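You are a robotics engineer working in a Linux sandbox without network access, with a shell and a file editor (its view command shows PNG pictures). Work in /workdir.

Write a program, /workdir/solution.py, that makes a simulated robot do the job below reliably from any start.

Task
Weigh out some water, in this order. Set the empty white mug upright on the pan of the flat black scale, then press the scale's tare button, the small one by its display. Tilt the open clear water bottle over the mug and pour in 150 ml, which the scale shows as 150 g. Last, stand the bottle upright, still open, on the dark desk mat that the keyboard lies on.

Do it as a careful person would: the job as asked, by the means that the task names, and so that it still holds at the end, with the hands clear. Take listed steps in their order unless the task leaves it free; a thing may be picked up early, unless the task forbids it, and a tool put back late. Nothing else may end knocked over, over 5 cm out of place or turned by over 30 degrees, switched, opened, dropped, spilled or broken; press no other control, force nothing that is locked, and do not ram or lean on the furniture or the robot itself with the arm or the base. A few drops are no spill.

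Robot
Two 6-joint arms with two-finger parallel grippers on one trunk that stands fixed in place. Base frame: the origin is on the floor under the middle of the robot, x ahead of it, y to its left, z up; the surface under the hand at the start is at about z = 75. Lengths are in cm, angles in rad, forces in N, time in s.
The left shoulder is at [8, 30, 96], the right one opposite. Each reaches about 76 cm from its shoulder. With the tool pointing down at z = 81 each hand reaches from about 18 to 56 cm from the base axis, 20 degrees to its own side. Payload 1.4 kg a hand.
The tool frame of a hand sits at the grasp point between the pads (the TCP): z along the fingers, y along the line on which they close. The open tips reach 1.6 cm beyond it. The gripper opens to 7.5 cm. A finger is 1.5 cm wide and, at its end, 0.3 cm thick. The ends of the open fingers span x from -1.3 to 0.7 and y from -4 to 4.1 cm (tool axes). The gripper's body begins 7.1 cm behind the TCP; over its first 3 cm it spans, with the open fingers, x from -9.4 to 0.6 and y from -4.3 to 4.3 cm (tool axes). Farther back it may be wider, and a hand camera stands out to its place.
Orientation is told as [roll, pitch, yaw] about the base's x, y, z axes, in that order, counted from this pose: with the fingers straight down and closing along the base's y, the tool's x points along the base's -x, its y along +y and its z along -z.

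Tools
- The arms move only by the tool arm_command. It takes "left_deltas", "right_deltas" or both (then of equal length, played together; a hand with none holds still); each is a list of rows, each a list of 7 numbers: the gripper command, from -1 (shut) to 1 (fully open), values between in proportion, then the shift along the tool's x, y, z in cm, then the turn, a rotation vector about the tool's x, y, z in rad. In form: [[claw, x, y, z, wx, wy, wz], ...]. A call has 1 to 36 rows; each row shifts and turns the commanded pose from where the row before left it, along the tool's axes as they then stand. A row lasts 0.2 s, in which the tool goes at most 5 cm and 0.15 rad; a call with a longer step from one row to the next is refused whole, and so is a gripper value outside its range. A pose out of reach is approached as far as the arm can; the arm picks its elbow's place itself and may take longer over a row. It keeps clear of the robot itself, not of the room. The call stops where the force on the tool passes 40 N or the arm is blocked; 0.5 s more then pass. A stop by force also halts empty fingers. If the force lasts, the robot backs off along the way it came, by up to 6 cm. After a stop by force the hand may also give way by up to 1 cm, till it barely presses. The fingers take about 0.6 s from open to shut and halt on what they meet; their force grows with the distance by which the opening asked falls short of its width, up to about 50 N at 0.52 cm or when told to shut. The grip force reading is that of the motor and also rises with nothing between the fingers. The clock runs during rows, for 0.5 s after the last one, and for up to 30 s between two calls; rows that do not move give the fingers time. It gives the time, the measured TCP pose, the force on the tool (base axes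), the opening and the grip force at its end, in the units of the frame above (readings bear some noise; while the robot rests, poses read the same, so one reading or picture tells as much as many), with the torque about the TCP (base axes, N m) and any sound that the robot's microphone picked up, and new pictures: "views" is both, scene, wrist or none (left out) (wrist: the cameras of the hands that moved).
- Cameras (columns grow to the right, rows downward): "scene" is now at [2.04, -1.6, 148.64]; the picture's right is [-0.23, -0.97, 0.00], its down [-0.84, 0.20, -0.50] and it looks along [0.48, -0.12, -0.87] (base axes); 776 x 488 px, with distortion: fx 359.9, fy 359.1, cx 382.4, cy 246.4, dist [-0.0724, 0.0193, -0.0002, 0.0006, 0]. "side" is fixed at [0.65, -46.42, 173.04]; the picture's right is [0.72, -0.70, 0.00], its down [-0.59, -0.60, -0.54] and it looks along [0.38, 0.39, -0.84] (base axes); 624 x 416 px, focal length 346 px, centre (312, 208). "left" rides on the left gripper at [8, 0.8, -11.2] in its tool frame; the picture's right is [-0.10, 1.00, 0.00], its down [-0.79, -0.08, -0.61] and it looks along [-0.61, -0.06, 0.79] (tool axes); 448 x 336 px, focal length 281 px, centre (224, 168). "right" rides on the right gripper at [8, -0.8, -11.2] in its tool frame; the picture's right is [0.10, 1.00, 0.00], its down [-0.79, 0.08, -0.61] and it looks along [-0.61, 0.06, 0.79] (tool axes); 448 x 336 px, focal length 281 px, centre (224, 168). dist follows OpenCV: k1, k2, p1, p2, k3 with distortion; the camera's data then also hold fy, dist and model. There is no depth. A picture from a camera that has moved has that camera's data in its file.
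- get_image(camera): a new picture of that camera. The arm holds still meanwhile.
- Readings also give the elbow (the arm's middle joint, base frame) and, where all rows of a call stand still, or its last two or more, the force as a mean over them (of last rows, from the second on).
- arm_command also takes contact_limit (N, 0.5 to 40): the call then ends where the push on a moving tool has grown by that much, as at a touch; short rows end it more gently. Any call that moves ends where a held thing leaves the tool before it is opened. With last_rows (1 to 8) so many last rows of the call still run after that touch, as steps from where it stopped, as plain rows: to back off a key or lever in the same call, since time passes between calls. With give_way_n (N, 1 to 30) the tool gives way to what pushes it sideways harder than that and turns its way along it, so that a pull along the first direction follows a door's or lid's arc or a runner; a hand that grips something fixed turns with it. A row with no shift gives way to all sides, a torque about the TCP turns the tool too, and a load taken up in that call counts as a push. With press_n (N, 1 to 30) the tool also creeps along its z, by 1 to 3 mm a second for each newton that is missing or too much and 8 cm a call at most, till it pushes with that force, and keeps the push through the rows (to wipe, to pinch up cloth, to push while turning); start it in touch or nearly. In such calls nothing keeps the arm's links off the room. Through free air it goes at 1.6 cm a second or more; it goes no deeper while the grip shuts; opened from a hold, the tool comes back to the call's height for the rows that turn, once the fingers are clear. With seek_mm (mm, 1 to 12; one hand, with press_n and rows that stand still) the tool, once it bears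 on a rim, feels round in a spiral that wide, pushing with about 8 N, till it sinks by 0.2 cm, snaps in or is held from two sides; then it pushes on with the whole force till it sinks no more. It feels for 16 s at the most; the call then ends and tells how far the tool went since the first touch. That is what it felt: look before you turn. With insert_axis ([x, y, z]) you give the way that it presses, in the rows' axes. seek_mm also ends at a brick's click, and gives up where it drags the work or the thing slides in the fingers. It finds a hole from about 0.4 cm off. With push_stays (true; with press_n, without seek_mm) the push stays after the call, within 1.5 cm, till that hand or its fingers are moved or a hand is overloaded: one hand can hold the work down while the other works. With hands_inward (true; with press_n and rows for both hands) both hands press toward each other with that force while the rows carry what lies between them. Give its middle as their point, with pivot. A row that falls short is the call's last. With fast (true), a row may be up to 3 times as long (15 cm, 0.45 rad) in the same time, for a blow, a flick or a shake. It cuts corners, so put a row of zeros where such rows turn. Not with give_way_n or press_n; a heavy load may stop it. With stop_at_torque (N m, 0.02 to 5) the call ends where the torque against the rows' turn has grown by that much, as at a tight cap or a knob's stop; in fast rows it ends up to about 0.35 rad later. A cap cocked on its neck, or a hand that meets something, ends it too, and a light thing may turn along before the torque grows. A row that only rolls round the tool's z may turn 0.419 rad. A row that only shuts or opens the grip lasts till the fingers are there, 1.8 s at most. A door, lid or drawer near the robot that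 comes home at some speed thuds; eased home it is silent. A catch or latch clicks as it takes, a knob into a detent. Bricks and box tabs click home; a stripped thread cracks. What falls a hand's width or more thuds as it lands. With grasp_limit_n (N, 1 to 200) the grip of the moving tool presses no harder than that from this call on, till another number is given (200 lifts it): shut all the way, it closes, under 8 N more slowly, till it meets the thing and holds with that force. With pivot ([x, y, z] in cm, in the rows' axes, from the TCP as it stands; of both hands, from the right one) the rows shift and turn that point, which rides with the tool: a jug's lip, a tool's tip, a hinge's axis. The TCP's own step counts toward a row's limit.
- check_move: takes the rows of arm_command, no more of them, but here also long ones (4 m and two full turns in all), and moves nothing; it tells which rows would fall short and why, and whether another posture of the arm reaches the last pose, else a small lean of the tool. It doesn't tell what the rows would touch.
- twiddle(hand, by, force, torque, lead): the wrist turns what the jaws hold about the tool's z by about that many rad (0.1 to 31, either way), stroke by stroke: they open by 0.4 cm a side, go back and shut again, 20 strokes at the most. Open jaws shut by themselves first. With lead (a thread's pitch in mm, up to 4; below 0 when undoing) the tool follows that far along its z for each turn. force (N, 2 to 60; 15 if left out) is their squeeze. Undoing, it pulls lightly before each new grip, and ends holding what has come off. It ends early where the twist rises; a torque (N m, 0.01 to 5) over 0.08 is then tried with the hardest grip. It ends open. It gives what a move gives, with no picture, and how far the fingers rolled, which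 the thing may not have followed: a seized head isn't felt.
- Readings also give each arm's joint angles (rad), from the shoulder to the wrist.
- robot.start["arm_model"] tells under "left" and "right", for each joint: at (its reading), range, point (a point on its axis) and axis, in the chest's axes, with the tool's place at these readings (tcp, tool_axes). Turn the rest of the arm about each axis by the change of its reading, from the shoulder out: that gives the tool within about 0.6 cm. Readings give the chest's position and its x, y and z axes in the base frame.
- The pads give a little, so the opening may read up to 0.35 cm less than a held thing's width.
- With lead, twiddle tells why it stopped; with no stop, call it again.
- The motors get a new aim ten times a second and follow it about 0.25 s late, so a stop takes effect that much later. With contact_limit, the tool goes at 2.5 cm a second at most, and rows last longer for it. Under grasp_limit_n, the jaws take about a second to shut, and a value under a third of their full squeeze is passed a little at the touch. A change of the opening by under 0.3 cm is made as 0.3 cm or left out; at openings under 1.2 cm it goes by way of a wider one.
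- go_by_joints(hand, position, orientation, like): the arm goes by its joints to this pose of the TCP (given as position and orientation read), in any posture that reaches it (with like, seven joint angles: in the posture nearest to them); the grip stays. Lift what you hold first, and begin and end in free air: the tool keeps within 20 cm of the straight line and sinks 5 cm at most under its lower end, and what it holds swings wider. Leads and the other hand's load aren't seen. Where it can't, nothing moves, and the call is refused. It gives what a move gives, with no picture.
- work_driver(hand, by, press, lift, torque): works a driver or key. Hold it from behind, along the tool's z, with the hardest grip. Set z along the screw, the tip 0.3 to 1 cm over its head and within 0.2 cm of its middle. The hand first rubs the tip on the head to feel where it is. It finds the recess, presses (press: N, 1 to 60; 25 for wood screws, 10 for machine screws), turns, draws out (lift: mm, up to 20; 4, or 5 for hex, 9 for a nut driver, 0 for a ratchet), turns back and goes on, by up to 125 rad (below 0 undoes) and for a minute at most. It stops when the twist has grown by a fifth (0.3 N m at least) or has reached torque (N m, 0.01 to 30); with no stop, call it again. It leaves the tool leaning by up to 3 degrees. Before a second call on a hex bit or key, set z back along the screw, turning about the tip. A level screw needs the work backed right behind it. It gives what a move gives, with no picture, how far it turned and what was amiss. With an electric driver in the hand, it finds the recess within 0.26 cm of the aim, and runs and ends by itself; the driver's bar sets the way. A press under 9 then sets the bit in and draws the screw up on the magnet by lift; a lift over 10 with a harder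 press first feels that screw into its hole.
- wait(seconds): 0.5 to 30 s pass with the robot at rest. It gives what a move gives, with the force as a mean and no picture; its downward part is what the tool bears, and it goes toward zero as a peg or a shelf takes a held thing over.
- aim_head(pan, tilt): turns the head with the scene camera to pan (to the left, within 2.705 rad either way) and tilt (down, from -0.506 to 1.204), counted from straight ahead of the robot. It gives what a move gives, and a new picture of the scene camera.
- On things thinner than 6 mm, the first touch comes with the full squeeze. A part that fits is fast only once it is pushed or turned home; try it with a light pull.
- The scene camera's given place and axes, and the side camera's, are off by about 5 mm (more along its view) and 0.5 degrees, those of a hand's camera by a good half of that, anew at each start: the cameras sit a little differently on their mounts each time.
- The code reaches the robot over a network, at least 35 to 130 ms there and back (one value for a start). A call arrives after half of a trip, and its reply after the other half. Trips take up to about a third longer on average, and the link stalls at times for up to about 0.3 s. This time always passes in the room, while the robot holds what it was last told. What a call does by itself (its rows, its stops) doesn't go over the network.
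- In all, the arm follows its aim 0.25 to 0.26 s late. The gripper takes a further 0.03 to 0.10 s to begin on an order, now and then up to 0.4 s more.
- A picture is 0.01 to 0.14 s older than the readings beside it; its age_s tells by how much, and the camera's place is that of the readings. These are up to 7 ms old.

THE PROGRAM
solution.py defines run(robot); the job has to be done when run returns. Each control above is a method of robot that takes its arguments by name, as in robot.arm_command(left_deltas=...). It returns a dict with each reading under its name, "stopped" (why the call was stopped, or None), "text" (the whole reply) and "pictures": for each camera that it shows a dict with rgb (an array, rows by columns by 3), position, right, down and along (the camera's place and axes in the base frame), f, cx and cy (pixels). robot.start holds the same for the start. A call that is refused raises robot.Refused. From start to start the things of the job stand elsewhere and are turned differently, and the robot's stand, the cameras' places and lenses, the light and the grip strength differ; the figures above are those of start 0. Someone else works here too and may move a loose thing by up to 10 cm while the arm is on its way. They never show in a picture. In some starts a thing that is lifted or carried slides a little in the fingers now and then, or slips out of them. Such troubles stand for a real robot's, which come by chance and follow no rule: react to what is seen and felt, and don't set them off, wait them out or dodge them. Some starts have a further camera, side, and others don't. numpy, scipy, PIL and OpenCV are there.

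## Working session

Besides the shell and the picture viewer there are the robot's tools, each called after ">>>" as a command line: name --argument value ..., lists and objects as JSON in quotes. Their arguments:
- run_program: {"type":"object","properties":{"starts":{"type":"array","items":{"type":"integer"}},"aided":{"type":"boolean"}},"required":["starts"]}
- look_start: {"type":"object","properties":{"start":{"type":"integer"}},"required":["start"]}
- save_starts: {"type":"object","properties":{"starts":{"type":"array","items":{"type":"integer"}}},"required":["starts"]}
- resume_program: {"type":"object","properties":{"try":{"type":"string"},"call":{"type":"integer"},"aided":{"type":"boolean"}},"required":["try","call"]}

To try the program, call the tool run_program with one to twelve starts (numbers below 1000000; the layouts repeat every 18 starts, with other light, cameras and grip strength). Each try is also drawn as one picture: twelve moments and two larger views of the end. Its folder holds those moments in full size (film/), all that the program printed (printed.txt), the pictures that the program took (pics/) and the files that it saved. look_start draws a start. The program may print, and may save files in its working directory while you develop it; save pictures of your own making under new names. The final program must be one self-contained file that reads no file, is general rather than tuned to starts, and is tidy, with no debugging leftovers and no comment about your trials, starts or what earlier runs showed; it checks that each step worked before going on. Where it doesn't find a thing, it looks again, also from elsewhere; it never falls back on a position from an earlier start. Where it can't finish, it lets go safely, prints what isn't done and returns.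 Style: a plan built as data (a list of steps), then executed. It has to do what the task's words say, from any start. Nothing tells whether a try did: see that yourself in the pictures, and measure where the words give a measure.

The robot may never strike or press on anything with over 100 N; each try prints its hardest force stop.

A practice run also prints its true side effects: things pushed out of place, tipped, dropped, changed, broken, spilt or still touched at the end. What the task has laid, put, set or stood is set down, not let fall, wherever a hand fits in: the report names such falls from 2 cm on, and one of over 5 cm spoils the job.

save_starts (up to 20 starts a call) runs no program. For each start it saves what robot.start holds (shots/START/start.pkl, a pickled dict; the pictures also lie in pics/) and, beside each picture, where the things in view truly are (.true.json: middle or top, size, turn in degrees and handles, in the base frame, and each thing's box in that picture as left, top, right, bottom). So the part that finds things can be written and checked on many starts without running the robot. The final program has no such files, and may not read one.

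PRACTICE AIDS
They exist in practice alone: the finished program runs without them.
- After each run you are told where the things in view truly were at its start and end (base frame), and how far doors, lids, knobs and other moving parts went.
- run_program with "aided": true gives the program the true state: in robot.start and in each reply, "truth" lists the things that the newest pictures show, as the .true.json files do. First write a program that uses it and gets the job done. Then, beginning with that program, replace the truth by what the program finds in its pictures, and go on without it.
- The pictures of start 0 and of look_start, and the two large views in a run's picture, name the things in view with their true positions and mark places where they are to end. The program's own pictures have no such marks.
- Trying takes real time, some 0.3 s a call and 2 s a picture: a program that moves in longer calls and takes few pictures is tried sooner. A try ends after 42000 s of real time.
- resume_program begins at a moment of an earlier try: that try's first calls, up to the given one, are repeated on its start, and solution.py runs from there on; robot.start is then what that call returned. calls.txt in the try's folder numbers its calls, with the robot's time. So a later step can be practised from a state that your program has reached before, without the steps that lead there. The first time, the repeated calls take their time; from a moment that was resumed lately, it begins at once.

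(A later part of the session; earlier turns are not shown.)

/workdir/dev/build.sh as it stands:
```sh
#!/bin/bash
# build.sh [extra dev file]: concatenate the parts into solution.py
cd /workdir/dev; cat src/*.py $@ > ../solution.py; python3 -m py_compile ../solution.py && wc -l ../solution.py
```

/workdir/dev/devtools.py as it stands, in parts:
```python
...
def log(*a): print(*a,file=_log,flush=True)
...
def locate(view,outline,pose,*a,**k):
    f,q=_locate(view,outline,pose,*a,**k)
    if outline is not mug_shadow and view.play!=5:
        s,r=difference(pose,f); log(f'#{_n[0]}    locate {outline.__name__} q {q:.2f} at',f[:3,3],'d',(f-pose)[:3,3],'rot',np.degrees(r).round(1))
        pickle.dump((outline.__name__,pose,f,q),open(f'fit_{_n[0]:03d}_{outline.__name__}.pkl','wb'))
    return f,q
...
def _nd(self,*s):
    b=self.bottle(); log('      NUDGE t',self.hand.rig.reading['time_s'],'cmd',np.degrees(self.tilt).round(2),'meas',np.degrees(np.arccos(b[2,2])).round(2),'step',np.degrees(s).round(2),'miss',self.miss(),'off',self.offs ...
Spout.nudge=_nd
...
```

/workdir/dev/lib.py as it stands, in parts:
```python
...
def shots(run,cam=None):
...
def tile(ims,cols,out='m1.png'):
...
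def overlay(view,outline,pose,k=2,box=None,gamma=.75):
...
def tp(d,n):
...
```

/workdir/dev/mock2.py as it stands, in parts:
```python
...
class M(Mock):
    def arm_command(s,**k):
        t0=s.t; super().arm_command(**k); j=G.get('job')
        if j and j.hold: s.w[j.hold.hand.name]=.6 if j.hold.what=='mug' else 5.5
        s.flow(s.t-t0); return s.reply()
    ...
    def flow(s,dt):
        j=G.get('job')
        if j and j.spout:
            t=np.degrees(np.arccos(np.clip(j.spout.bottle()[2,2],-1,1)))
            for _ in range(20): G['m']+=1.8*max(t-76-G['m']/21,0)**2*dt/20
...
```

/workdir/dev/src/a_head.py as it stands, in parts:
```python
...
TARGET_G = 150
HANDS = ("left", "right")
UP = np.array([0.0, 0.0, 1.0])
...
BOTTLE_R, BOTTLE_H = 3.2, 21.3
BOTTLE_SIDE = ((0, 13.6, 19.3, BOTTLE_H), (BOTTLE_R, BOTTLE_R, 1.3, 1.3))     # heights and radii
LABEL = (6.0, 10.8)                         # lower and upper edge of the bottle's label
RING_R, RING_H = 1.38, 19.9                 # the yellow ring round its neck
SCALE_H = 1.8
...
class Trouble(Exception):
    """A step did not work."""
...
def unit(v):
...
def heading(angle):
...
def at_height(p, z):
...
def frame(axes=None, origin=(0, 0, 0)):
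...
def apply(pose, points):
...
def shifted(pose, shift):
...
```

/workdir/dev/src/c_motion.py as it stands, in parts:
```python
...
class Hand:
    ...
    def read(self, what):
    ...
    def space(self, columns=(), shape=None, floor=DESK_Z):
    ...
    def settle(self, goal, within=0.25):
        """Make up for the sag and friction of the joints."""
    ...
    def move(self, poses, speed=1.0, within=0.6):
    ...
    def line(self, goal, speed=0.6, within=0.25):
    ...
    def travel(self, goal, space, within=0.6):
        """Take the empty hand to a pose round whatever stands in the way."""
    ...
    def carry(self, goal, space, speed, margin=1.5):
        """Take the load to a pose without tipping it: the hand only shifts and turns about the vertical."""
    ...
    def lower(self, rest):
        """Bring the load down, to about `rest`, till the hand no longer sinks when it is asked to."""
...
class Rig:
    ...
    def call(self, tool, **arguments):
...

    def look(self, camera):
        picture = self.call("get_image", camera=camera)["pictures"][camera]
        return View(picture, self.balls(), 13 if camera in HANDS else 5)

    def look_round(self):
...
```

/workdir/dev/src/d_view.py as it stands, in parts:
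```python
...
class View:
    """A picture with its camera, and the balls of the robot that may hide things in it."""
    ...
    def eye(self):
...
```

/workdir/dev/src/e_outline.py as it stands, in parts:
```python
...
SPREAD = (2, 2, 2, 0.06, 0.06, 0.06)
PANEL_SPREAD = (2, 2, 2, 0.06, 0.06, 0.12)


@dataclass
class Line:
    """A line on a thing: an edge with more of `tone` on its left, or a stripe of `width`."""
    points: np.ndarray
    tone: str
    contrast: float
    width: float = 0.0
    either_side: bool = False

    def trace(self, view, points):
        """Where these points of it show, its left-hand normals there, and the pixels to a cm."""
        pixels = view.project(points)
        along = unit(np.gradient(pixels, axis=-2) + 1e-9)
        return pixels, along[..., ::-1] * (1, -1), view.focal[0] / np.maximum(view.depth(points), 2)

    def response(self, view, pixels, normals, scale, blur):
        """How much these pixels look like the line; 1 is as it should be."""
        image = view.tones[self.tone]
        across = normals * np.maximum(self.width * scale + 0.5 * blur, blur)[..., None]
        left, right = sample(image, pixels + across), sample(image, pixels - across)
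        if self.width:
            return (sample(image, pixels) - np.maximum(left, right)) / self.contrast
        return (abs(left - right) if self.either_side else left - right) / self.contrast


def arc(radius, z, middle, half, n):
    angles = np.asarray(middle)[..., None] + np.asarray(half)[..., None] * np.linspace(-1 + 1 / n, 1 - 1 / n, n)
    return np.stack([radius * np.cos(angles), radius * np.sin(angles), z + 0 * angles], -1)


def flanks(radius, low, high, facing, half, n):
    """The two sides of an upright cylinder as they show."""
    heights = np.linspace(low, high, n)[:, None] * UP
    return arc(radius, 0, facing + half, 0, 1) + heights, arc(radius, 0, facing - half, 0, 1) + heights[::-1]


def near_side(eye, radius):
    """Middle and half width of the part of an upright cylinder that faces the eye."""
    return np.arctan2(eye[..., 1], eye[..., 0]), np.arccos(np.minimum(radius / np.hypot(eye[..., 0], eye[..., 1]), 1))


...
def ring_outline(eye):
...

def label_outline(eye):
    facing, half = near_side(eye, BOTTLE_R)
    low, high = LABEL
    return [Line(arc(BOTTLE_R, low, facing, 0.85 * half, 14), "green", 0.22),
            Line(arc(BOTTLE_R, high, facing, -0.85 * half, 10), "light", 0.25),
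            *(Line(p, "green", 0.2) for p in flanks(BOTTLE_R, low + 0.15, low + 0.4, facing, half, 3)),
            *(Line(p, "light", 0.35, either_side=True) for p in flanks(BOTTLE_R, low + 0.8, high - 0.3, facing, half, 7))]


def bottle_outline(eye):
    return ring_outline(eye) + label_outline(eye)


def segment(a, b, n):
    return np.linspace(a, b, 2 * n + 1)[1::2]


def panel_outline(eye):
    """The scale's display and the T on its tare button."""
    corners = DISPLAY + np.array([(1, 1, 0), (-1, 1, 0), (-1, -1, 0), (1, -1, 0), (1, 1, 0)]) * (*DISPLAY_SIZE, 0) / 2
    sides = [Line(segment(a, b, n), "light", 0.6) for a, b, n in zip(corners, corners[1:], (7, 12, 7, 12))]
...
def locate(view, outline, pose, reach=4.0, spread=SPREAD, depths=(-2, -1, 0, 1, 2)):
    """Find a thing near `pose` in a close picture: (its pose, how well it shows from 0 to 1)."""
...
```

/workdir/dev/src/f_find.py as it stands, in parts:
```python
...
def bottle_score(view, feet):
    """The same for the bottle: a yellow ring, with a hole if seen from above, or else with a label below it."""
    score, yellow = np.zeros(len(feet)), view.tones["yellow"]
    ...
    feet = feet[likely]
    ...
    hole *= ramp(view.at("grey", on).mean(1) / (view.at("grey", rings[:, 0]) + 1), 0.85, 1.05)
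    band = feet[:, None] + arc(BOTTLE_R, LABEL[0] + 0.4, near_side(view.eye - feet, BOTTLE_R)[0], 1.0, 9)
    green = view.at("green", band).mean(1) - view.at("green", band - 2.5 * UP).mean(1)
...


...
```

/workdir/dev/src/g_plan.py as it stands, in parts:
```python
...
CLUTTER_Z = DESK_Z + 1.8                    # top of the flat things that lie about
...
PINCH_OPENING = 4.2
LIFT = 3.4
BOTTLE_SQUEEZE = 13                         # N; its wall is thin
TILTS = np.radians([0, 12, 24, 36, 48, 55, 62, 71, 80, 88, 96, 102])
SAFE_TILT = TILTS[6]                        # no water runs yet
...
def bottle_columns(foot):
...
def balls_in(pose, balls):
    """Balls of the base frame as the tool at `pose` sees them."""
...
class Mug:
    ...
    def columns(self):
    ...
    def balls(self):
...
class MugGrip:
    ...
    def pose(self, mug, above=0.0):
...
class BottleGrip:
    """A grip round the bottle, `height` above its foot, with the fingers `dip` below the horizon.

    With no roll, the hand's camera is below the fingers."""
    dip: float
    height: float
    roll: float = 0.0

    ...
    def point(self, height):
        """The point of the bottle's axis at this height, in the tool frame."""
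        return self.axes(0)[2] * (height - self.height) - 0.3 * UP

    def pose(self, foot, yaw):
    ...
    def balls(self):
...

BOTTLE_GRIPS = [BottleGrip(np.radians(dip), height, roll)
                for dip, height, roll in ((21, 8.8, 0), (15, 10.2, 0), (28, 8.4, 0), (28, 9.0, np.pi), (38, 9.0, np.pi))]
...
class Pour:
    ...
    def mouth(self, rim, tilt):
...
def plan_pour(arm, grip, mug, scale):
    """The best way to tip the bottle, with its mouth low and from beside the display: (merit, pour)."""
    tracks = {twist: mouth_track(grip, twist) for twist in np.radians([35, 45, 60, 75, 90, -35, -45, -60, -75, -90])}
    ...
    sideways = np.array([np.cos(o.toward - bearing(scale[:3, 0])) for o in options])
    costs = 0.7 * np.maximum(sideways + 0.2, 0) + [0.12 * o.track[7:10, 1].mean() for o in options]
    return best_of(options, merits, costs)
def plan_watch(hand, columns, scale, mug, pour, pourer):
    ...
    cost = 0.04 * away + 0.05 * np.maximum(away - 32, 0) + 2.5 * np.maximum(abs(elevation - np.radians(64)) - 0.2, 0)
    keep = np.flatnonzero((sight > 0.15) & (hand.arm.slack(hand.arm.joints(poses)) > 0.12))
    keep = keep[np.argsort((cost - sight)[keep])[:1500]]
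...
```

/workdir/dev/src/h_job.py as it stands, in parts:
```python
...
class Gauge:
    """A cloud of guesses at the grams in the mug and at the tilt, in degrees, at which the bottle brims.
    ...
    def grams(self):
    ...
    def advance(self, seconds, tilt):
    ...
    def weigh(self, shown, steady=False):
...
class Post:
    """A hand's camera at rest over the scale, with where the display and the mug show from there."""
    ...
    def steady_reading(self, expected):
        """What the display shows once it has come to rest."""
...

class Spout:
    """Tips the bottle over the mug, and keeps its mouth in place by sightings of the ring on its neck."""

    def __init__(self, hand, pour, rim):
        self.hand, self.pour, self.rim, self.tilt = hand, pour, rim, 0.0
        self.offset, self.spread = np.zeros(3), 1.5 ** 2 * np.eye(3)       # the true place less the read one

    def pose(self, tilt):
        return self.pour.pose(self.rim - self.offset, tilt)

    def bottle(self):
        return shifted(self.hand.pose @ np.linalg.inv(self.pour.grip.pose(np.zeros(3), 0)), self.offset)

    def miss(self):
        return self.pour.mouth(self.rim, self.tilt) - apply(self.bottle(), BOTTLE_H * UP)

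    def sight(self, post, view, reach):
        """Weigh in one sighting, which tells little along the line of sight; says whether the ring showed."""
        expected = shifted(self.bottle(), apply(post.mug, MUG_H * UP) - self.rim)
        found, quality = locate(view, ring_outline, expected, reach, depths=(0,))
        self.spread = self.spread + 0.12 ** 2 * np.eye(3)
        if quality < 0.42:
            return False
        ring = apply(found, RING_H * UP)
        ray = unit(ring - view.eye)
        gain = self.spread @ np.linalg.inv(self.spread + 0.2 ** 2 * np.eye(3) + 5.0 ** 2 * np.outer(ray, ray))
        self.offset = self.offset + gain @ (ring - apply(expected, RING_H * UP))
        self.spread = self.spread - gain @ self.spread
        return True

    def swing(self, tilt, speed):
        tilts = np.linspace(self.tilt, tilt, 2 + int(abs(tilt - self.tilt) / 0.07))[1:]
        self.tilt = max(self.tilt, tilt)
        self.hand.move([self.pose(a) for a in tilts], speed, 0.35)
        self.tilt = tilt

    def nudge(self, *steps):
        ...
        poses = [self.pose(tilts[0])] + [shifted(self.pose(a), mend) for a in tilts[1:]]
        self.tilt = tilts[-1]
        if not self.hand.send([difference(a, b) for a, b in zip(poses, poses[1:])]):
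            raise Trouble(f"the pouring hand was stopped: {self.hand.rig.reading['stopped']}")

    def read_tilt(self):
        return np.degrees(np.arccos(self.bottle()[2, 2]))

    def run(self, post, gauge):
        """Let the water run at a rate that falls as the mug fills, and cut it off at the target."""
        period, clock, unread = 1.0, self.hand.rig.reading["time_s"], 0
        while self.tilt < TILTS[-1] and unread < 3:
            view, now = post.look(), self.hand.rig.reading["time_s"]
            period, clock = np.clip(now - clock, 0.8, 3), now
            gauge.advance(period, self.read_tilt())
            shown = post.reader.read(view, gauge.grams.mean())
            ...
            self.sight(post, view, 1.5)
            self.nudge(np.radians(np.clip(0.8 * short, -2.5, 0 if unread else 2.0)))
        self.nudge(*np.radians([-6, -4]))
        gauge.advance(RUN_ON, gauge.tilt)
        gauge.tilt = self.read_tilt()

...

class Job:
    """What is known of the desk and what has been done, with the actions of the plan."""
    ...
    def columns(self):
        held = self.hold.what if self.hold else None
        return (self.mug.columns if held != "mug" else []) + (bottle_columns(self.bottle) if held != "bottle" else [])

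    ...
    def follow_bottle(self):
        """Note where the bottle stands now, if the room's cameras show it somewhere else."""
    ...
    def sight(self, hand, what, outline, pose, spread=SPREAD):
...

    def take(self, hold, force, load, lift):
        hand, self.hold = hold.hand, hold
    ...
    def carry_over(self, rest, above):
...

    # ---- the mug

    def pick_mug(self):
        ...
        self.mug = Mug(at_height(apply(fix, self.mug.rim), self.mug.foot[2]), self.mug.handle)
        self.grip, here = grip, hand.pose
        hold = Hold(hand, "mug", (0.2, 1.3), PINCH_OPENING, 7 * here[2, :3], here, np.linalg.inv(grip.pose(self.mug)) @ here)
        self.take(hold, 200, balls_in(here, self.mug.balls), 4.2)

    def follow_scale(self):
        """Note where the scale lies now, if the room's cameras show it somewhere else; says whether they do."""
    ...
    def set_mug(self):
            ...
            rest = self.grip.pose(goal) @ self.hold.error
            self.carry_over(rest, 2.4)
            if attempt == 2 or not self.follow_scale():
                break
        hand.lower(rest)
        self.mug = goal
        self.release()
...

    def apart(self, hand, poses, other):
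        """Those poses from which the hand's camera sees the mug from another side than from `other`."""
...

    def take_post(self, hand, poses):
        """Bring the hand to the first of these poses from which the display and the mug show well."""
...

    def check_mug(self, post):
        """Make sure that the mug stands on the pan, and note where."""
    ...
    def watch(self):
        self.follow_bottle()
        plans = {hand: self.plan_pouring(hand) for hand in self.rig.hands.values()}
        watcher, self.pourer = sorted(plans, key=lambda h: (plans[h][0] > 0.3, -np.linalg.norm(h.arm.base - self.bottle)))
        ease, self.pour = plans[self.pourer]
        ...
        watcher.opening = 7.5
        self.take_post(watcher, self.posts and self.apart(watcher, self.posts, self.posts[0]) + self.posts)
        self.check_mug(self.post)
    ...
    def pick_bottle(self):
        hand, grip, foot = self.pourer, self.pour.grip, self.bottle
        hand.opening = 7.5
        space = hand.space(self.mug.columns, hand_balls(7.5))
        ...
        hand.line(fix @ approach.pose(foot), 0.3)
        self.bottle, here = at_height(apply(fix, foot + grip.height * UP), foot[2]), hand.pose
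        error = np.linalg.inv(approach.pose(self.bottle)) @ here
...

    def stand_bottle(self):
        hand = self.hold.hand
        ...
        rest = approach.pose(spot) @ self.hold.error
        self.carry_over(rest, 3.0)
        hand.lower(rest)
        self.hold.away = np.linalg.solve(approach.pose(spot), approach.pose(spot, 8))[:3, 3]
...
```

```bash
cd /workdir/dev; cat > t25.py <<'E'
from lib import *
run='013_start11'; ims=[]; g=BOTTLE_GRIPS[0]
S=[d for d in shots(run,'left') if any(k in d['tag'] for k in('pour','take','stand_bottle/carry'))and 'post' not in d['tag']]
def tv(d,h):
    v=View(d['pictures'][h]); v.pose=np.linalg.inv(geo.pose(d,h))@v.pose; return v
def mk(R,low,high,stripe,n=1):
    def o(eye):
        facing,half=near_side(eye,R)
        return [Line(arc(R,low,facing,.9*half,14*n),'green',.22),Line(arc(R,high,facing,-.9*half,10*n),'light',.25),
            *([Line(arc(R,high+.1,facing,-.85*half,10*n),'green',.1,.25)] if stripe else []),
            *(Line(p,'green',.2) for p in flanks(R,low+.1,low+.35,facing,half,3*n)),
            *(Line(p,'light',.35,either_side=True) for p in flanks(R,low+.8,high-.3,facing,half,7*n))]
    return o
nom=np.linalg.inv(g.pose(np.zeros(3),0)); last=nom
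O=[mk(3.05,6,11.05,0),mk(3.05,6,11.05,1),mk(3.05,6,11.15,1,2)]
for d in S:
    v=tv(d,'left'); out=d['file'].split('shot_')[1][:3]
    for o in O:
        f,q=locate(v,o,nom,2.5,(2,.15,2,.01,.2,.01),(-1,0,1))
        D=f@np.linalg.inv(nom); p=apply(D,g.point(g.height))-g.point(g.height); r=np.degrees(Rotation.from_matrix(D[:3,:3]).as_rotvec())
        out+=f' | {q:.2f} {p[0]:5.2f} {p[1]:5.2f} {p[2]:5.2f} {r[1]:5.1f}'
    print(out)
    im=overlay(v,o,f,1); ims.append(im[:260,100:340])
tile(ims[:20:2],5)
E
python3 t25.py
```

```text
070 | 0.82 -0.07  0.16  0.31   1.9 | 0.80 -0.08  0.16  0.35   2.0 | 0.71 -0.03  0.18  0.45   3.7
074 | 0.85  1.48  0.13  0.75  -0.8 | 0.80  1.48  0.12  0.80  -0.5 | 0.80  1.37  0.19  1.04  -1.0
077 | 0.83  1.37  0.11  0.82  -2.2 | 0.83  1.37  0.10  0.86  -2.1 | 0.78  1.31  0.14  1.06  -2.2
081 | 0.67  1.53  0.14  0.74  -2.6 | 0.76  1.50  0.12  0.84  -3.0 | 0.74  1.36  0.24  1.08  -4.3
082 | 0.66  1.54  0.14  0.74  -2.7 | 0.71  1.44  0.18  0.85  -4.4 | 0.71  1.37  0.25  1.07  -4.5
124 | 0.79 -0.11  0.20  0.35   0.5 | 0.76 -0.12  0.20  0.38   0.6 | 0.68 -0.06  0.21  0.50   2.6
128 | 0.87 -0.15  0.12  0.38  -0.9 | 0.82 -0.16  0.12  0.41  -0.6 | 0.73 -0.15  0.14  0.55   0.8
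131 | 0.59  0.73 -0.02 -0.59  -3.1 | 0.82  0.26  0.19  0.65  -2.6 | 0.80  0.26  0.23  0.82  -1.2
135 | 0.71  0.45  0.18  0.56  -1.2 | 0.66  0.46  0.19  0.60  -0.8 | 0.61  0.24  0.29  0.87  -2.9
136 | 0.67  0.49  0.19  0.55  -0.7 | 0.66  0.46  0.18  0.58  -0.9 | 0.57  0.58  0.21  0.71   1.9
142 | 0.73  0.45  0.19  0.56  -1.1 | 0.71  0.43  0.18  0.59  -1.2 | 0.54  0.66  0.20  0.66   3.2
147 | 0.69  0.45  0.18  0.56  -1.0 | 0.65  0.39  0.17  0.60  -1.8 | 0.60  0.21  0.30  0.87  -2.9
158 | 0.68  0.40  0.19  0.91  -3.0 | 0.66  0.27  0.11  0.99  -5.1 | 0.64  0.26  0.27  1.19  -3.5
169 | 0.75  0.37  0.20  0.95  -3.8 | 0.75  0.33  0.23  1.00  -4.4 | 0.71  0.30  0.22  1.17  -3.8
180 | 0.80  0.38  0.18  0.97  -3.6 | 0.82  0.37  0.18  0.99  -3.9 | 0.77  0.31  0.20  1.17  -3.6
191 | 0.80  0.31  0.16  0.98  -5.0 | 0.81  0.31  0.16  1.01  -4.8 | 0.75  0.24  0.18  1.21  -4.8
202 | 0.75  0.19  0.14  1.32  -6.3 | 0.78  0.17  0.13  1.34  -6.5 | 0.77  0.09  0.20  1.56  -6.5
213 | 0.74  0.09  0.19  1.56  -7.5 | 0.74  0.06  0.19  1.61  -7.6 | 0.74  0.00  0.23  1.81  -7.3
224 | 0.73  0.08  0.27  1.53  -7.3 | 0.76  0.07  0.27  1.57  -7.3 | 0.77 -0.00  0.32  1.79  -7.3
236 | 0.78  0.02  0.21  1.58  -7.5 | 0.76  0.00  0.20  1.61  -7.8 | 0.80 -0.06  0.25  1.84  -7.1
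240 | 0.76  0.08  0.16  1.54  -6.8 | 0.76  0.04  0.14  1.60  -7.2 | 0.77 -0.05  0.28  1.84  -7.1
```

View /workdir/dev/m1.png

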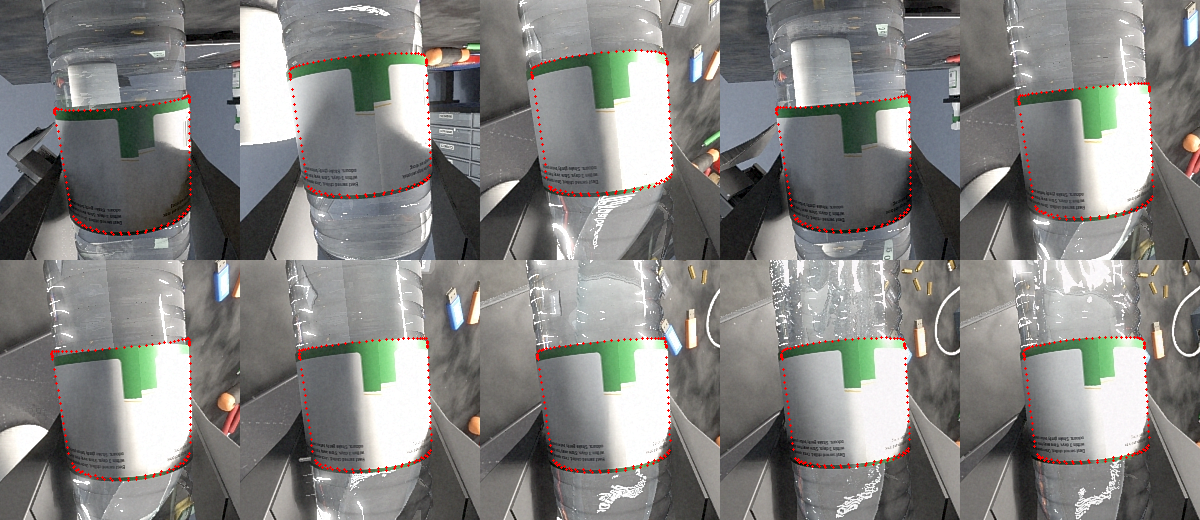

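```bash
cd /workdir/dev; cat > t27.py <<'E'
from lib import *
run=sys.argv[1]; ims=[]
S=[d for d in shots(run,'right') if any(k in d['tag'] for k in('pick_mug','set_mug'))]
def tv(d,h):
    v=View(d['pictures'][h]); v.pose=np.linalg.inv(geo.pose(d,h))@v.pose; return v
seat=None
for d in S:
    n=int(d['file'].split('shot_')[1][:3]); fs=glob.glob(f'/workdir/runs/{run}/fit_{n:03d}_mug*')
    if fs: world=pickle.load(open(fs[0],'rb'))[2]; continue
    if seat is None: seat=np.linalg.inv(geo.pose(d,'right'))@world; ref=None
    v=tv(d,'right'); f,q=locate(v,mug_outline,seat,2.0,(2,.3,2,.03,.2,.03),(-1,0,1)); ref=f if ref is None else ref; seat=f
    D=f@np.linalg.inv(ref); t=tp(d,'mug'); print(n,d['tag'],round(q,2),D[:3,3],np.degrees(Rotation.from_matrix(D[:3,:3]).as_rotvec()),t['tilt'],t['foot_top_z'],d['right_position'])
    ims.append(overlay(v,mug_outline,f,1))
tile(ims,3)
E
python3 t27.py 013_start11
```

```text
21 pick_mug/take 0.5 [-0.  0. -0.] [ 0.  0. -0.] 2 [74.9, 84.8] [39.48, -42.23, 83.99]
24 pick_mug/take 0.48 [0.18 0.03 0.18] [-0.09  1.38 -0.1 ] 1 [78.9, 88.6] [39.48, -42.1, 88.26]
27 set_mug/carry_over 0.6 [ 0.09 -0.02  0.27] [-0.35  1.11  0.14] 6 [78.6, 89.1] [45.56, -8.78, 88.27]
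```

View /workdir/dev/m1.png

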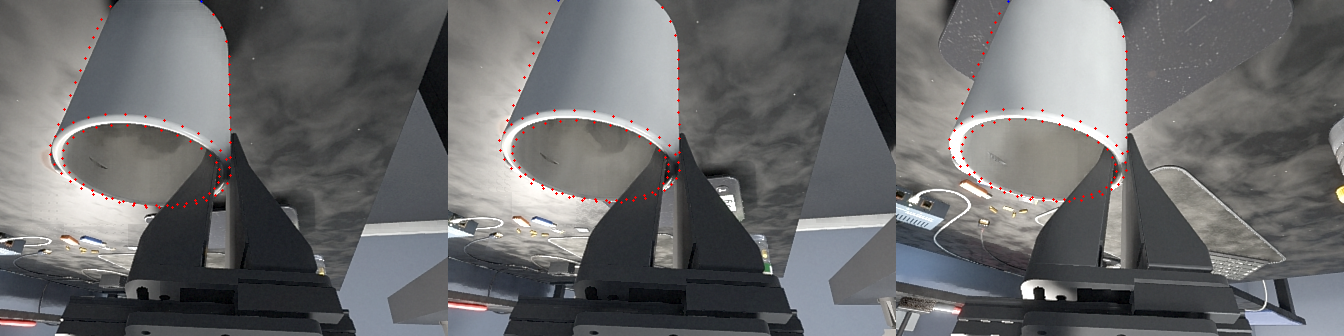

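```bash
cd /workdir/dev; cat > ed.py <<'E'
def sub(f,a,b):
    f='/workdir/dev/src/'+f; s=open(f).read(); assert s.count(a)==1,(f,a,s.count(a)); open(f,'w').write(s.replace(a,b))
def cut(f,a,b,new):
    "replace from a up to (not including) b"
    f='/workdir/dev/src/'+f; s=open(f).read(); assert s.count(a)==1,(f,a,s.count(a)); i=s.index(a); j=s.index(b,i+1); open(f,'w').write(s[:i]+new+s[j:])
E
python3 - <<'E'
from ed import *
sub('a_head.py',"LABEL = (6.0, 10.8)                         # lower and upper edge of the bottle's label",
 "LABEL_R, LABEL = 3.05, (6.0, 11.05)         # the bottle's label, with its lower and upper edge")
cut('e_outline.py','def label_outline','def segment','''def label_outline(eye):
    facing, half = near_side(eye, LABEL_R)
    low, high = LABEL
    return [Line(arc(LABEL_R, low, facing, 0.9 * half, 14), "green", 0.22),
            Line(arc(LABEL_R, high, facing, -0.9 * half, 10), "light", 0.25),
            *(Line(p, "green", 0.2) for p in flanks(LABEL_R, low + 0.1, low + 0.35, facing, half, 3)),
            *(Line(p, "light", 0.35, either_side=True) for p in flanks(LABEL_R, low + 0.8, high - 0.3, facing, half, 7))]


def bottle_outline(eye):
    return ring_outline(eye) + label_outline(eye)


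def held_bottle_outline(eye):
    """The label from close by, where the thin green line along its top shows too."""
    facing, half = near_side(eye, LABEL_R)
    return [*label_outline(eye), Line(arc(LABEL_R, LABEL[1] + 0.1, facing, 0.85 * half, 10), "green", 0.1, 0.25)]


''')
sub('e_outline.py','PANEL_SPREAD = (2, 2, 2, 0.06, 0.06, 0.12)\n','PANEL_SPREAD = (2, 2, 2, 0.06, 0.06, 0.12)\nHELD_SPREAD = (2, 0.2, 2, 0.02, 0.2, 0.02)      # in the tool frame, between the pads\n')
sub('f_find.py','arc(BOTTLE_R, LABEL[0] + 0.4, near_side(view.eye - feet, BOTTLE_R)[0], 1.0, 9)','arc(LABEL_R, LABEL[0] + 0.4, near_side(view.eye - feet, LABEL_R)[0], 1.0, 9)')
# grips
sub('g_plan.py','''    """A grip round the bottle, `height` above its foot, with the fingers `dip` below the horizon.

    With no roll, the hand's camera is below the fingers."""
    dip: float
    height: float
''','''    """A grip round the bottle, `height` above its foot and `depth` behind the TCP, the fingers `dip` below the horizon.

    With no roll, the hand's camera is below the fingers."""
    dip: float
    height: float
    depth: float
''')
sub('g_plan.py','(height - self.height) - 0.3 * UP','(height - self.height) - self.depth * UP')
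cut('g_plan.py','BOTTLE_GRIPS = ','\n\n\n@dataclass','''BOTTLE_GRIPS = [BottleGrip(np.radians(dip), *rest) for dip, *rest in
                ((21, 9.0, 1.0), (15, 10.3, 1.1), (28, 8.4, 0.5), (28, 9.2, 1.0, np.pi), (38, 9.2, 0.6, np.pi))]''')
sub('g_plan.py','''    keep = np.flatnonzero''','''    cost += np.maximum(0.55 - abs(unit(rings[0] - eyes) @ heading(pour.toward)), 0)
    keep = np.flatnonzero''')
# spout
cut('h_job.py','class Spout:','    def sight(self, post','''class Spout:
    """Tips the bottle over the mug, and keeps its mouth in place by sightings of the ring on its neck."""

    def __init__(self, hold, pour, rim):
        self.hold, self.hand, self.pour, self.rim = hold, hold.hand, pour, rim
        self.seat = np.linalg.inv(pour.grip.pose(np.zeros(3), 0))
        self.offset, self.spread = np.zeros(3), 1.5 ** 2 * np.eye(3)       # the true place less the read one

    @property
    def bottle(self):
        return shifted(self.hand.pose @ self.hold.slide @ self.seat, self.offset)

    @property
    def tilt(self):
        return np.arccos(min(self.bottle[2, 2], 1))

    @property
    def hand_tilt(self):
        """The tilt in degrees by the joints alone, which tell small changes more finely than the camera."""
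        return np.degrees(np.arccos((self.hand.pose @ self.seat)[2, 2]))

    @property
    def secure(self):
        """Whether the bottle is still well behind the fingertips."""
        return self.hold.firm and self.hold.slide[:3, 3] @ self.seat[:3, 0] < self.pour.grip.depth + 0.8

    def pose(self, tilt):
        return self.hold.amend(self.pour.pose(self.rim - self.offset, tilt))

    def miss(self):
        return self.pour.mouth(self.rim, self.tilt) - apply(self.bottle, BOTTLE_H * UP)

''')
sub('h_job.py','expected = shifted(self.bottle(), ','expected = shifted(self.bottle, ')
sub('h_job.py','''        self.tilt = max(self.tilt, tilt)
        self.hand.move([self.pose(a) for a in tilts], speed, 0.35)
        self.tilt = tilt
''','''        self.hand.move([self.pose(a) for a in tilts], speed, 0.35)
''')
sub('h_job.py','''        self.tilt = tilts[-1]
''','')
cut('h_job.py','    def read_tilt','    def run(self','')
sub('h_job.py','while self.tilt < TILTS[-1] and unread < 3:','while self.tilt < TILTS[-1] and unread < 3 and self.secure:')
sub('h_job.py','gauge.advance(period, self.read_tilt())','gauge.advance(period, self.hand_tilt)')
sub('h_job.py','''0 if unread else 2.0)))
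''','''0 if unread else 2.0)))
            self.hold.regard()
''')
sub('h_job.py','gauge.tilt = self.read_tilt()','gauge.tilt = self.hand_tilt')
cut('h_job.py','@dataclass\nclass Hold','class Job','''@dataclass
class Kind:
    """How a thing is handled."""
    name: str
    outline: Callable           # what the hand that holds it sees of it
    squeeze: float              # N
    widths: tuple               # readings of the opening that show it between the fingers
    opening: float              # the opening that frees it
    lift: float


MUG = Kind("mug", mug_outline, 200, (0.2, 1.3), PINCH_OPENING, SCALE_H + 2.5)
BOTTLE = Kind("bottle", held_bottle_outline, 14, (3.5, 7.0), 7.5, LIFT)         # its wall is thin


class Hold:
    """A thing in a hand, and how it has slid in the fingers since it was taken."""

    def __init__(self, hand, kind, planned, foot, balls, away):
        self.hand, self.kind, self.home = hand, kind, hand.pose
        self.error = np.linalg.inv(planned) @ self.home
        self.balls, self.away = balls, away                 # its bulk and the hand's way off it, in the tool frame
        self.seat, self.first_seat = np.linalg.inv(planned) @ frame(origin=foot), None

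    @property
    def firm(self):
        return self.kind.widths[0] < self.hand.width < self.kind.widths[1]

    @property
    def slide(self):
        return np.eye(4) if self.first_seat is None else self.seat @ np.linalg.inv(self.first_seat)

    def amend(self, pose):
        """The pose of the hand that puts the thing where `pose` would have put it before it slid."""
        return pose @ np.linalg.inv(self.slide)

    def regard(self):
        """Look how the thing sits in the fingers."""
        view = View(self.hand.rig.picture(self.hand.name))
        view.pose = self.hand.camera
        seat, quality = locate(view, self.kind.outline, self.seat, 2.2, HELD_SPREAD, (-1, 0, 1))
        if quality > 0.4:
            self.seat, self.first_seat = seat, seat if self.first_seat is None else self.first_seat
        self.hand.load = np.column_stack([apply(self.slide, self.balls[:, :3]), self.balls[:, 3]])

    def check(self):
        if not self.firm:
            raise Trouble(f"the {self.kind.name} is not between the fingers")
        self.regard()


''')
sub('c_motion.py','''    def look(self, camera):
        picture = self.call("get_image", camera=camera)["pictures"][camera]
        return View(picture, self.balls(), 13 if camera in HANDS else 5)
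''','''    def picture(self, camera):
        return self.call("get_image", camera=camera)["pictures"][camera]

    def look(self, camera):
        return View(self.picture(camera), self.balls(), 13 if camera in HANDS else 5)
''')
sub('h_job.py','''        held = self.hold.what if self.hold else None
        return (self.mug.columns if held != "mug" else []) + (bottle_columns(self.bottle) if held != "bottle" else [])''',
'''        held = self.hold and self.hold.kind
        return ([] if held is MUG else self.mug.columns) + ([] if held is BOTTLE else bottle_columns(self.bottle))''')
cut('h_job.py','    def take(self, hold','    # ---- the mug','''    def take(self, hold):
        hand, self.hold = hold.hand, hold
        lifted = shifted(hold.home, hold.kind.lift * UP)
        hand.grip(0, grasp_limit_n=hold.kind.squeeze)
        hold.check()
        hand.line(lifted, 0.35, 0.4)
        hold.check()
        hand.settle(hold.amend(lifted), 0.6)

    def carry_to(self, pose):
        hand = self.hold.hand
        hand.carry(self.hold.amend(pose), hand.space(self.columns()), 0.5)
        self.hold.check()

    def release(self):
        hold, self.hold = self.hold, None
        hold.hand.load = None
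        hold.hand.grip(hold.kind.opening)
        hold.hand.line(hold.hand.pose @ frame(origin=hold.away), 0.35, 1.0)

    def let_go(self):
        """Stand whatever is held where it came from, or failing that where it is, and draw the hand off."""
        self.facts -= {"found", "mug held", "watching", "bottle held"}
        spout, self.spout, hold = self.spout, None, self.hold
        if hold is None:
            return
        with suppress(Trouble):
            hold.check()
            if spout is not None:
                spout.swing(0, 0.6)
            self.carry_to(shifted(hold.home, hold.kind.lift * UP))
        if hold.firm:
            hold.hand.lower(shifted(hold.hand.pose, (hold.amend(hold.home) - hold.hand.pose)[2, 3] * UP))
        self.release()

''')
cut('h_job.py','        self.grip, here = grip, hand.pose\n','    def follow_scale','''        self.grip, here = grip, hand.pose
        self.take(Hold(hand, MUG, grip.pose(self.mug), self.mug.foot, balls_in(here, self.mug.balls), 7 * here[2, :3]))

''')
sub('h_job.py','self.carry_over(rest, 2.4)','self.carry_to(shifted(rest, 2.5 * UP))')
sub('h_job.py','''        hand.lower(rest)
        self.mug = goal''','''        hand.lower(self.hold.amend(rest))
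        self.mug = goal''')
cut('h_job.py','    def apart(self','    def take_post','''    def apart(self, hand, others):
        """Those posts from which the hand's camera sees the mug from another side than from any of `others`."""
        def ray(pose):
            return unit((pose @ hand.camera)[:3, 3] - self.mug.rim - 4 * UP)

        return [pose for pose in self.posts if all(ray(pose) @ ray(other) < np.cos(0.45) for other in others)]

''')
sub('h_job.py','self.take_post(watcher, self.posts and self.apart(watcher, self.posts, self.posts[0]) + self.posts)','self.take_post(watcher, self.apart(watcher, self.posts[:1]) + self.posts)')
sub('h_job.py','''        hand, grip, foot = self.pourer, self.pour.grip, self.bottle
''','''        self.follow_bottle()
        hand, grip, foot = self.pourer, self.pour.grip, self.bottle
''')
cut('h_job.py','        self.bottle, here = at_height(apply(fix, foot + grip','    def stand_bottle','''        self.bottle = at_height(apply(fix, foot + grip.height * UP), foot[2])
        self.take(Hold(hand, BOTTLE, approach.pose(self.bottle), self.bottle, grip.balls, away))

    def aim(self, spout):
        """Sight the mouth of the tipped bottle from two sides, and bring it over the middle of the mug."""
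        watcher, stations, sightings = self.post.hand, [], 0
        while True:
            self.hold.check()
            sightings += spout.sight(self.post, self.post.look(), 4.0)
            stations.append(watcher.pose)
            others = self.apart(watcher, stations)
            if sightings == 2 or len(stations) == 3 + (sightings == 0) or not others:
                break
            self.take_post(watcher, others, watcher.pose)
        if not sightings:
            raise Trouble("the bottle's mouth does not show over the mug")
        spout.swing(SAFE_TILT, 0.4)

    def pour_water(self):
        self.carry_to(self.pour.pose(self.mug.rim, 0))
        self.post = Post(self.post.hand, self.scale, self.mug)
        self.check_mug(self.post)
        self.spout = spout = Spout(self.hold, self.pour, self.mug.rim)
        spout.swing(SAFE_TILT, 0.5)
        self.aim(spout)
        self.grams = self.post.steady_reading(self.grams)
        gauge, self.wet = Gauge(self.grams, spout.hand_tilt), True
        for _ in range(4):
            if self.grams >= TARGET_G - 2:
                break
            if not spout.secure:
                raise Trouble("the bottle is sliding out of the fingers")
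            spout.run(self.post, gauge)
            self.grams = self.post.steady_reading(gauge.grams.mean())
            gauge.weigh(self.grams, steady=True)
        spout.swing(0, 0.5)
        self.spout = None
        if self.grams < TARGET_G - 5:
            raise Trouble(f"the scale shows only {self.grams} g")

''')
sub('h_job.py','''        self.carry_over(rest, 3.0)
        hand.lower(rest)''','''        self.carry_to(shifted(rest, 3.0 * UP))
        hand.lower(self.hold.amend(rest))''')
cut('h_job.py','    def take_post','    def check_mug','''    def take_post(self, hand, poses, last_resort=None):
        """Bring the hand to the first of these poses from which the display and the mug show well."""
        tries = []
        while poses and len(tries) < 4:
            tries.append(poses[0])
            poses = [pose for pose in poses if np.linalg.norm((pose - poses[0]) @ hand.camera[:, 3]) > 4]
        for pose in tries if last_resort is None else [*tries[:2], last_resort]:
            with suppress(Trouble):
                hand.travel(pose, hand.space(self.columns(), floor=CLUTTER_Z), 1.0)
                self.post = Post(hand, self.scale, self.mug)
                if self.post.good:
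                    return
        raise Trouble("no place is found from which the display and the mug show")

''')
sub('g_plan.py','BOTTLE_SQUEEZE = 13                         # N; its wall is thin\n','')
import re
s=open('devtools.py').read()
s=s.replace("b=self.bottle();","b=self.bottle;").replace("'cmd',np.degrees(self.tilt).round(2),'meas',np.degrees(np.arccos(b[2,2])).round(2)","'cmd',np.degrees(self.tilt).round(2),'meas',self.hand_tilt.round(2)")
s=s.replace("if outline is not mug_shadow and view.play!=5:","if outline is not mug_shadow and view.play!=5 or (a[1:2]==(HELD_SPREAD,) and pickle.dump((outline.__name__,pose,f,q),open(f'held_{_n[0]:03d}.pkl','wb')) or a[1:2]==(HELD_SPREAD,) and _S.update(q=q)):")
s+='''_reg=Hold.regard
def _rg(self):
    _reg(self); S=self.slide; log(f'#{_n[0]}    SLIDE {self.kind.name} q {_S["q"]:.2f}',S[:3,3],np.degrees(Rotation.from_matrix(S[:3,:3]).as_rotvec()).round(1),'seat',apply(self.seat,9*UP))
Hold.regard=_rg
'''
open('devtools.py','w').write(s)
s=open('mock2.py').read().replace("j.hold.what=='mug'","j.hold.kind.name=='mug'").replace("j.spout.bottle()","j.spout.bottle"); open('mock2.py','w').write(s)
E
./build.sh && python3 mock2.py 0 3 10 13; python3 t22.py 0 3 5 10 13
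```

```text
1880 ../solution.py
0 Done; the scale shows 149 g.
   calls 153 pics 88 t 152 cpu 6 g 149.1
3 Done; the scale shows 151 g.
   calls 153 pics 88 t 156 cpu 5 g 150.9
10 Done; the scale shows 150 g.
   calls 155 pics 87 t 165 cpu 4 g 150.3
13 Done; the scale shows 150 g.
   calls 151 pics 87 t 152 cpu 5 g 149.6
0 pour 1.00 tow -112 tw 35 [10.29  8.14  5.11  4.12  3.45] pick 1.00 watch 471 [-9.18 -8.06 16.93] 21 54 [-0.09] 1.6
3 pour 1.00 tow -112 tw 35 [10.29  8.14  5.11  4.12  3.45] pick 1.01 watch 684 [-9.76 -3.83 19.77] 22 62 [0.66] 1.2
5 pour 1.00 tow -112 tw 35 [10.29  8.14  5.11  4.12  3.45] pick 1.00 watch 585 [-9.18 -8.06 16.93] 21 54 [-0.09] 1.5
10 pour 1.00 tow -60 tw 35 [10.29  8.14  5.11  4.12  3.45] pick -4.56 watch 591 [ -1.69 -13.27  16.19] 21 50 [0.5] 1.3
10 pour 1.00 tow -68 tw 45 [11.29  8.14  5.11  4.12  3.45] pick -4.89 watch 508 [  9.97 -11.56  19.92] 25 53 [0.58] 1.4
10 pour 1.00 tow -60 tw 35 [10.29  8.14  5.11  4.29  3.89] pick -4.18 watch 528 [ -1.69 -13.27  16.19] 21 50 [0.5] 1.4
10 pour 1.00 tow -128 tw 75 [10.29  8.14  5.11  4.12  3.45] pick 0.80 watch 894 [  1.33 -10.83  26.38] 29 68 [0.94] 1.4
13 pour 1.00 tow -112 tw 35 [10.29  8.14  5.11  4.12  3.45] pick 0.96 watch 477 [-9.18 -8.06 16.93] 21 54 [-0.09] 1.6
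```

```bash
cd /workdir/dev; python3 - <<'E'
from ed import *
sub('g_plan.py','[0.12 * o.track[7:10, 1].mean() for o in options]','[0.12 * o.track[7:10, 1].mean() + 0.5 * np.cos(o.twist) for o in options]')
sub('g_plan.py','''"""The best way to tip the bottle, with its mouth low and from beside the display: (merit, pour)."""''','''"""The best way to tip the bottle: mouth low, from beside the display, its weight on a finger: (merit, pour)."""''')
E
python3 t22.py 0 1 3 5 13; ./build.sh devtools.py
```

```text
0 pour 1.00 tow -142 tw 90 [12.12 10.23  7.78  7.2   6.77] pick 1.01 watch 865 [ -6.68 -12.92  22.18] 27 57 [0.77] 2.0
1 pour 1.00 tow -180 tw 90 [12.12 10.23  7.78  7.2   6.77] pick 1.00 watch 1044 [ -6.68 -12.92  22.18] 27 57 [0.86] 1.2
3 pour 1.00 tow -135 tw 90 [12.12 10.23  7.78  7.2   6.77] pick 1.01 watch 752 [ -6.2  -13.9   21.27] 26 54 [0.61] 1.3
5 pour 1.00 tow -150 tw 90 [12.12 10.23  7.78  7.2   6.77] pick 1.01 watch 959 [ -6.68 -12.92  22.18] 27 57 [0.79] 1.5
13 pour 1.00 tow -165 tw 90 [12.12 10.23  7.78  7.2   6.77] pick 0.96 watch 1045 [ -6.68 -12.92  22.18] 27 57 [0.82] 1.6
1937 ../solution.py
```

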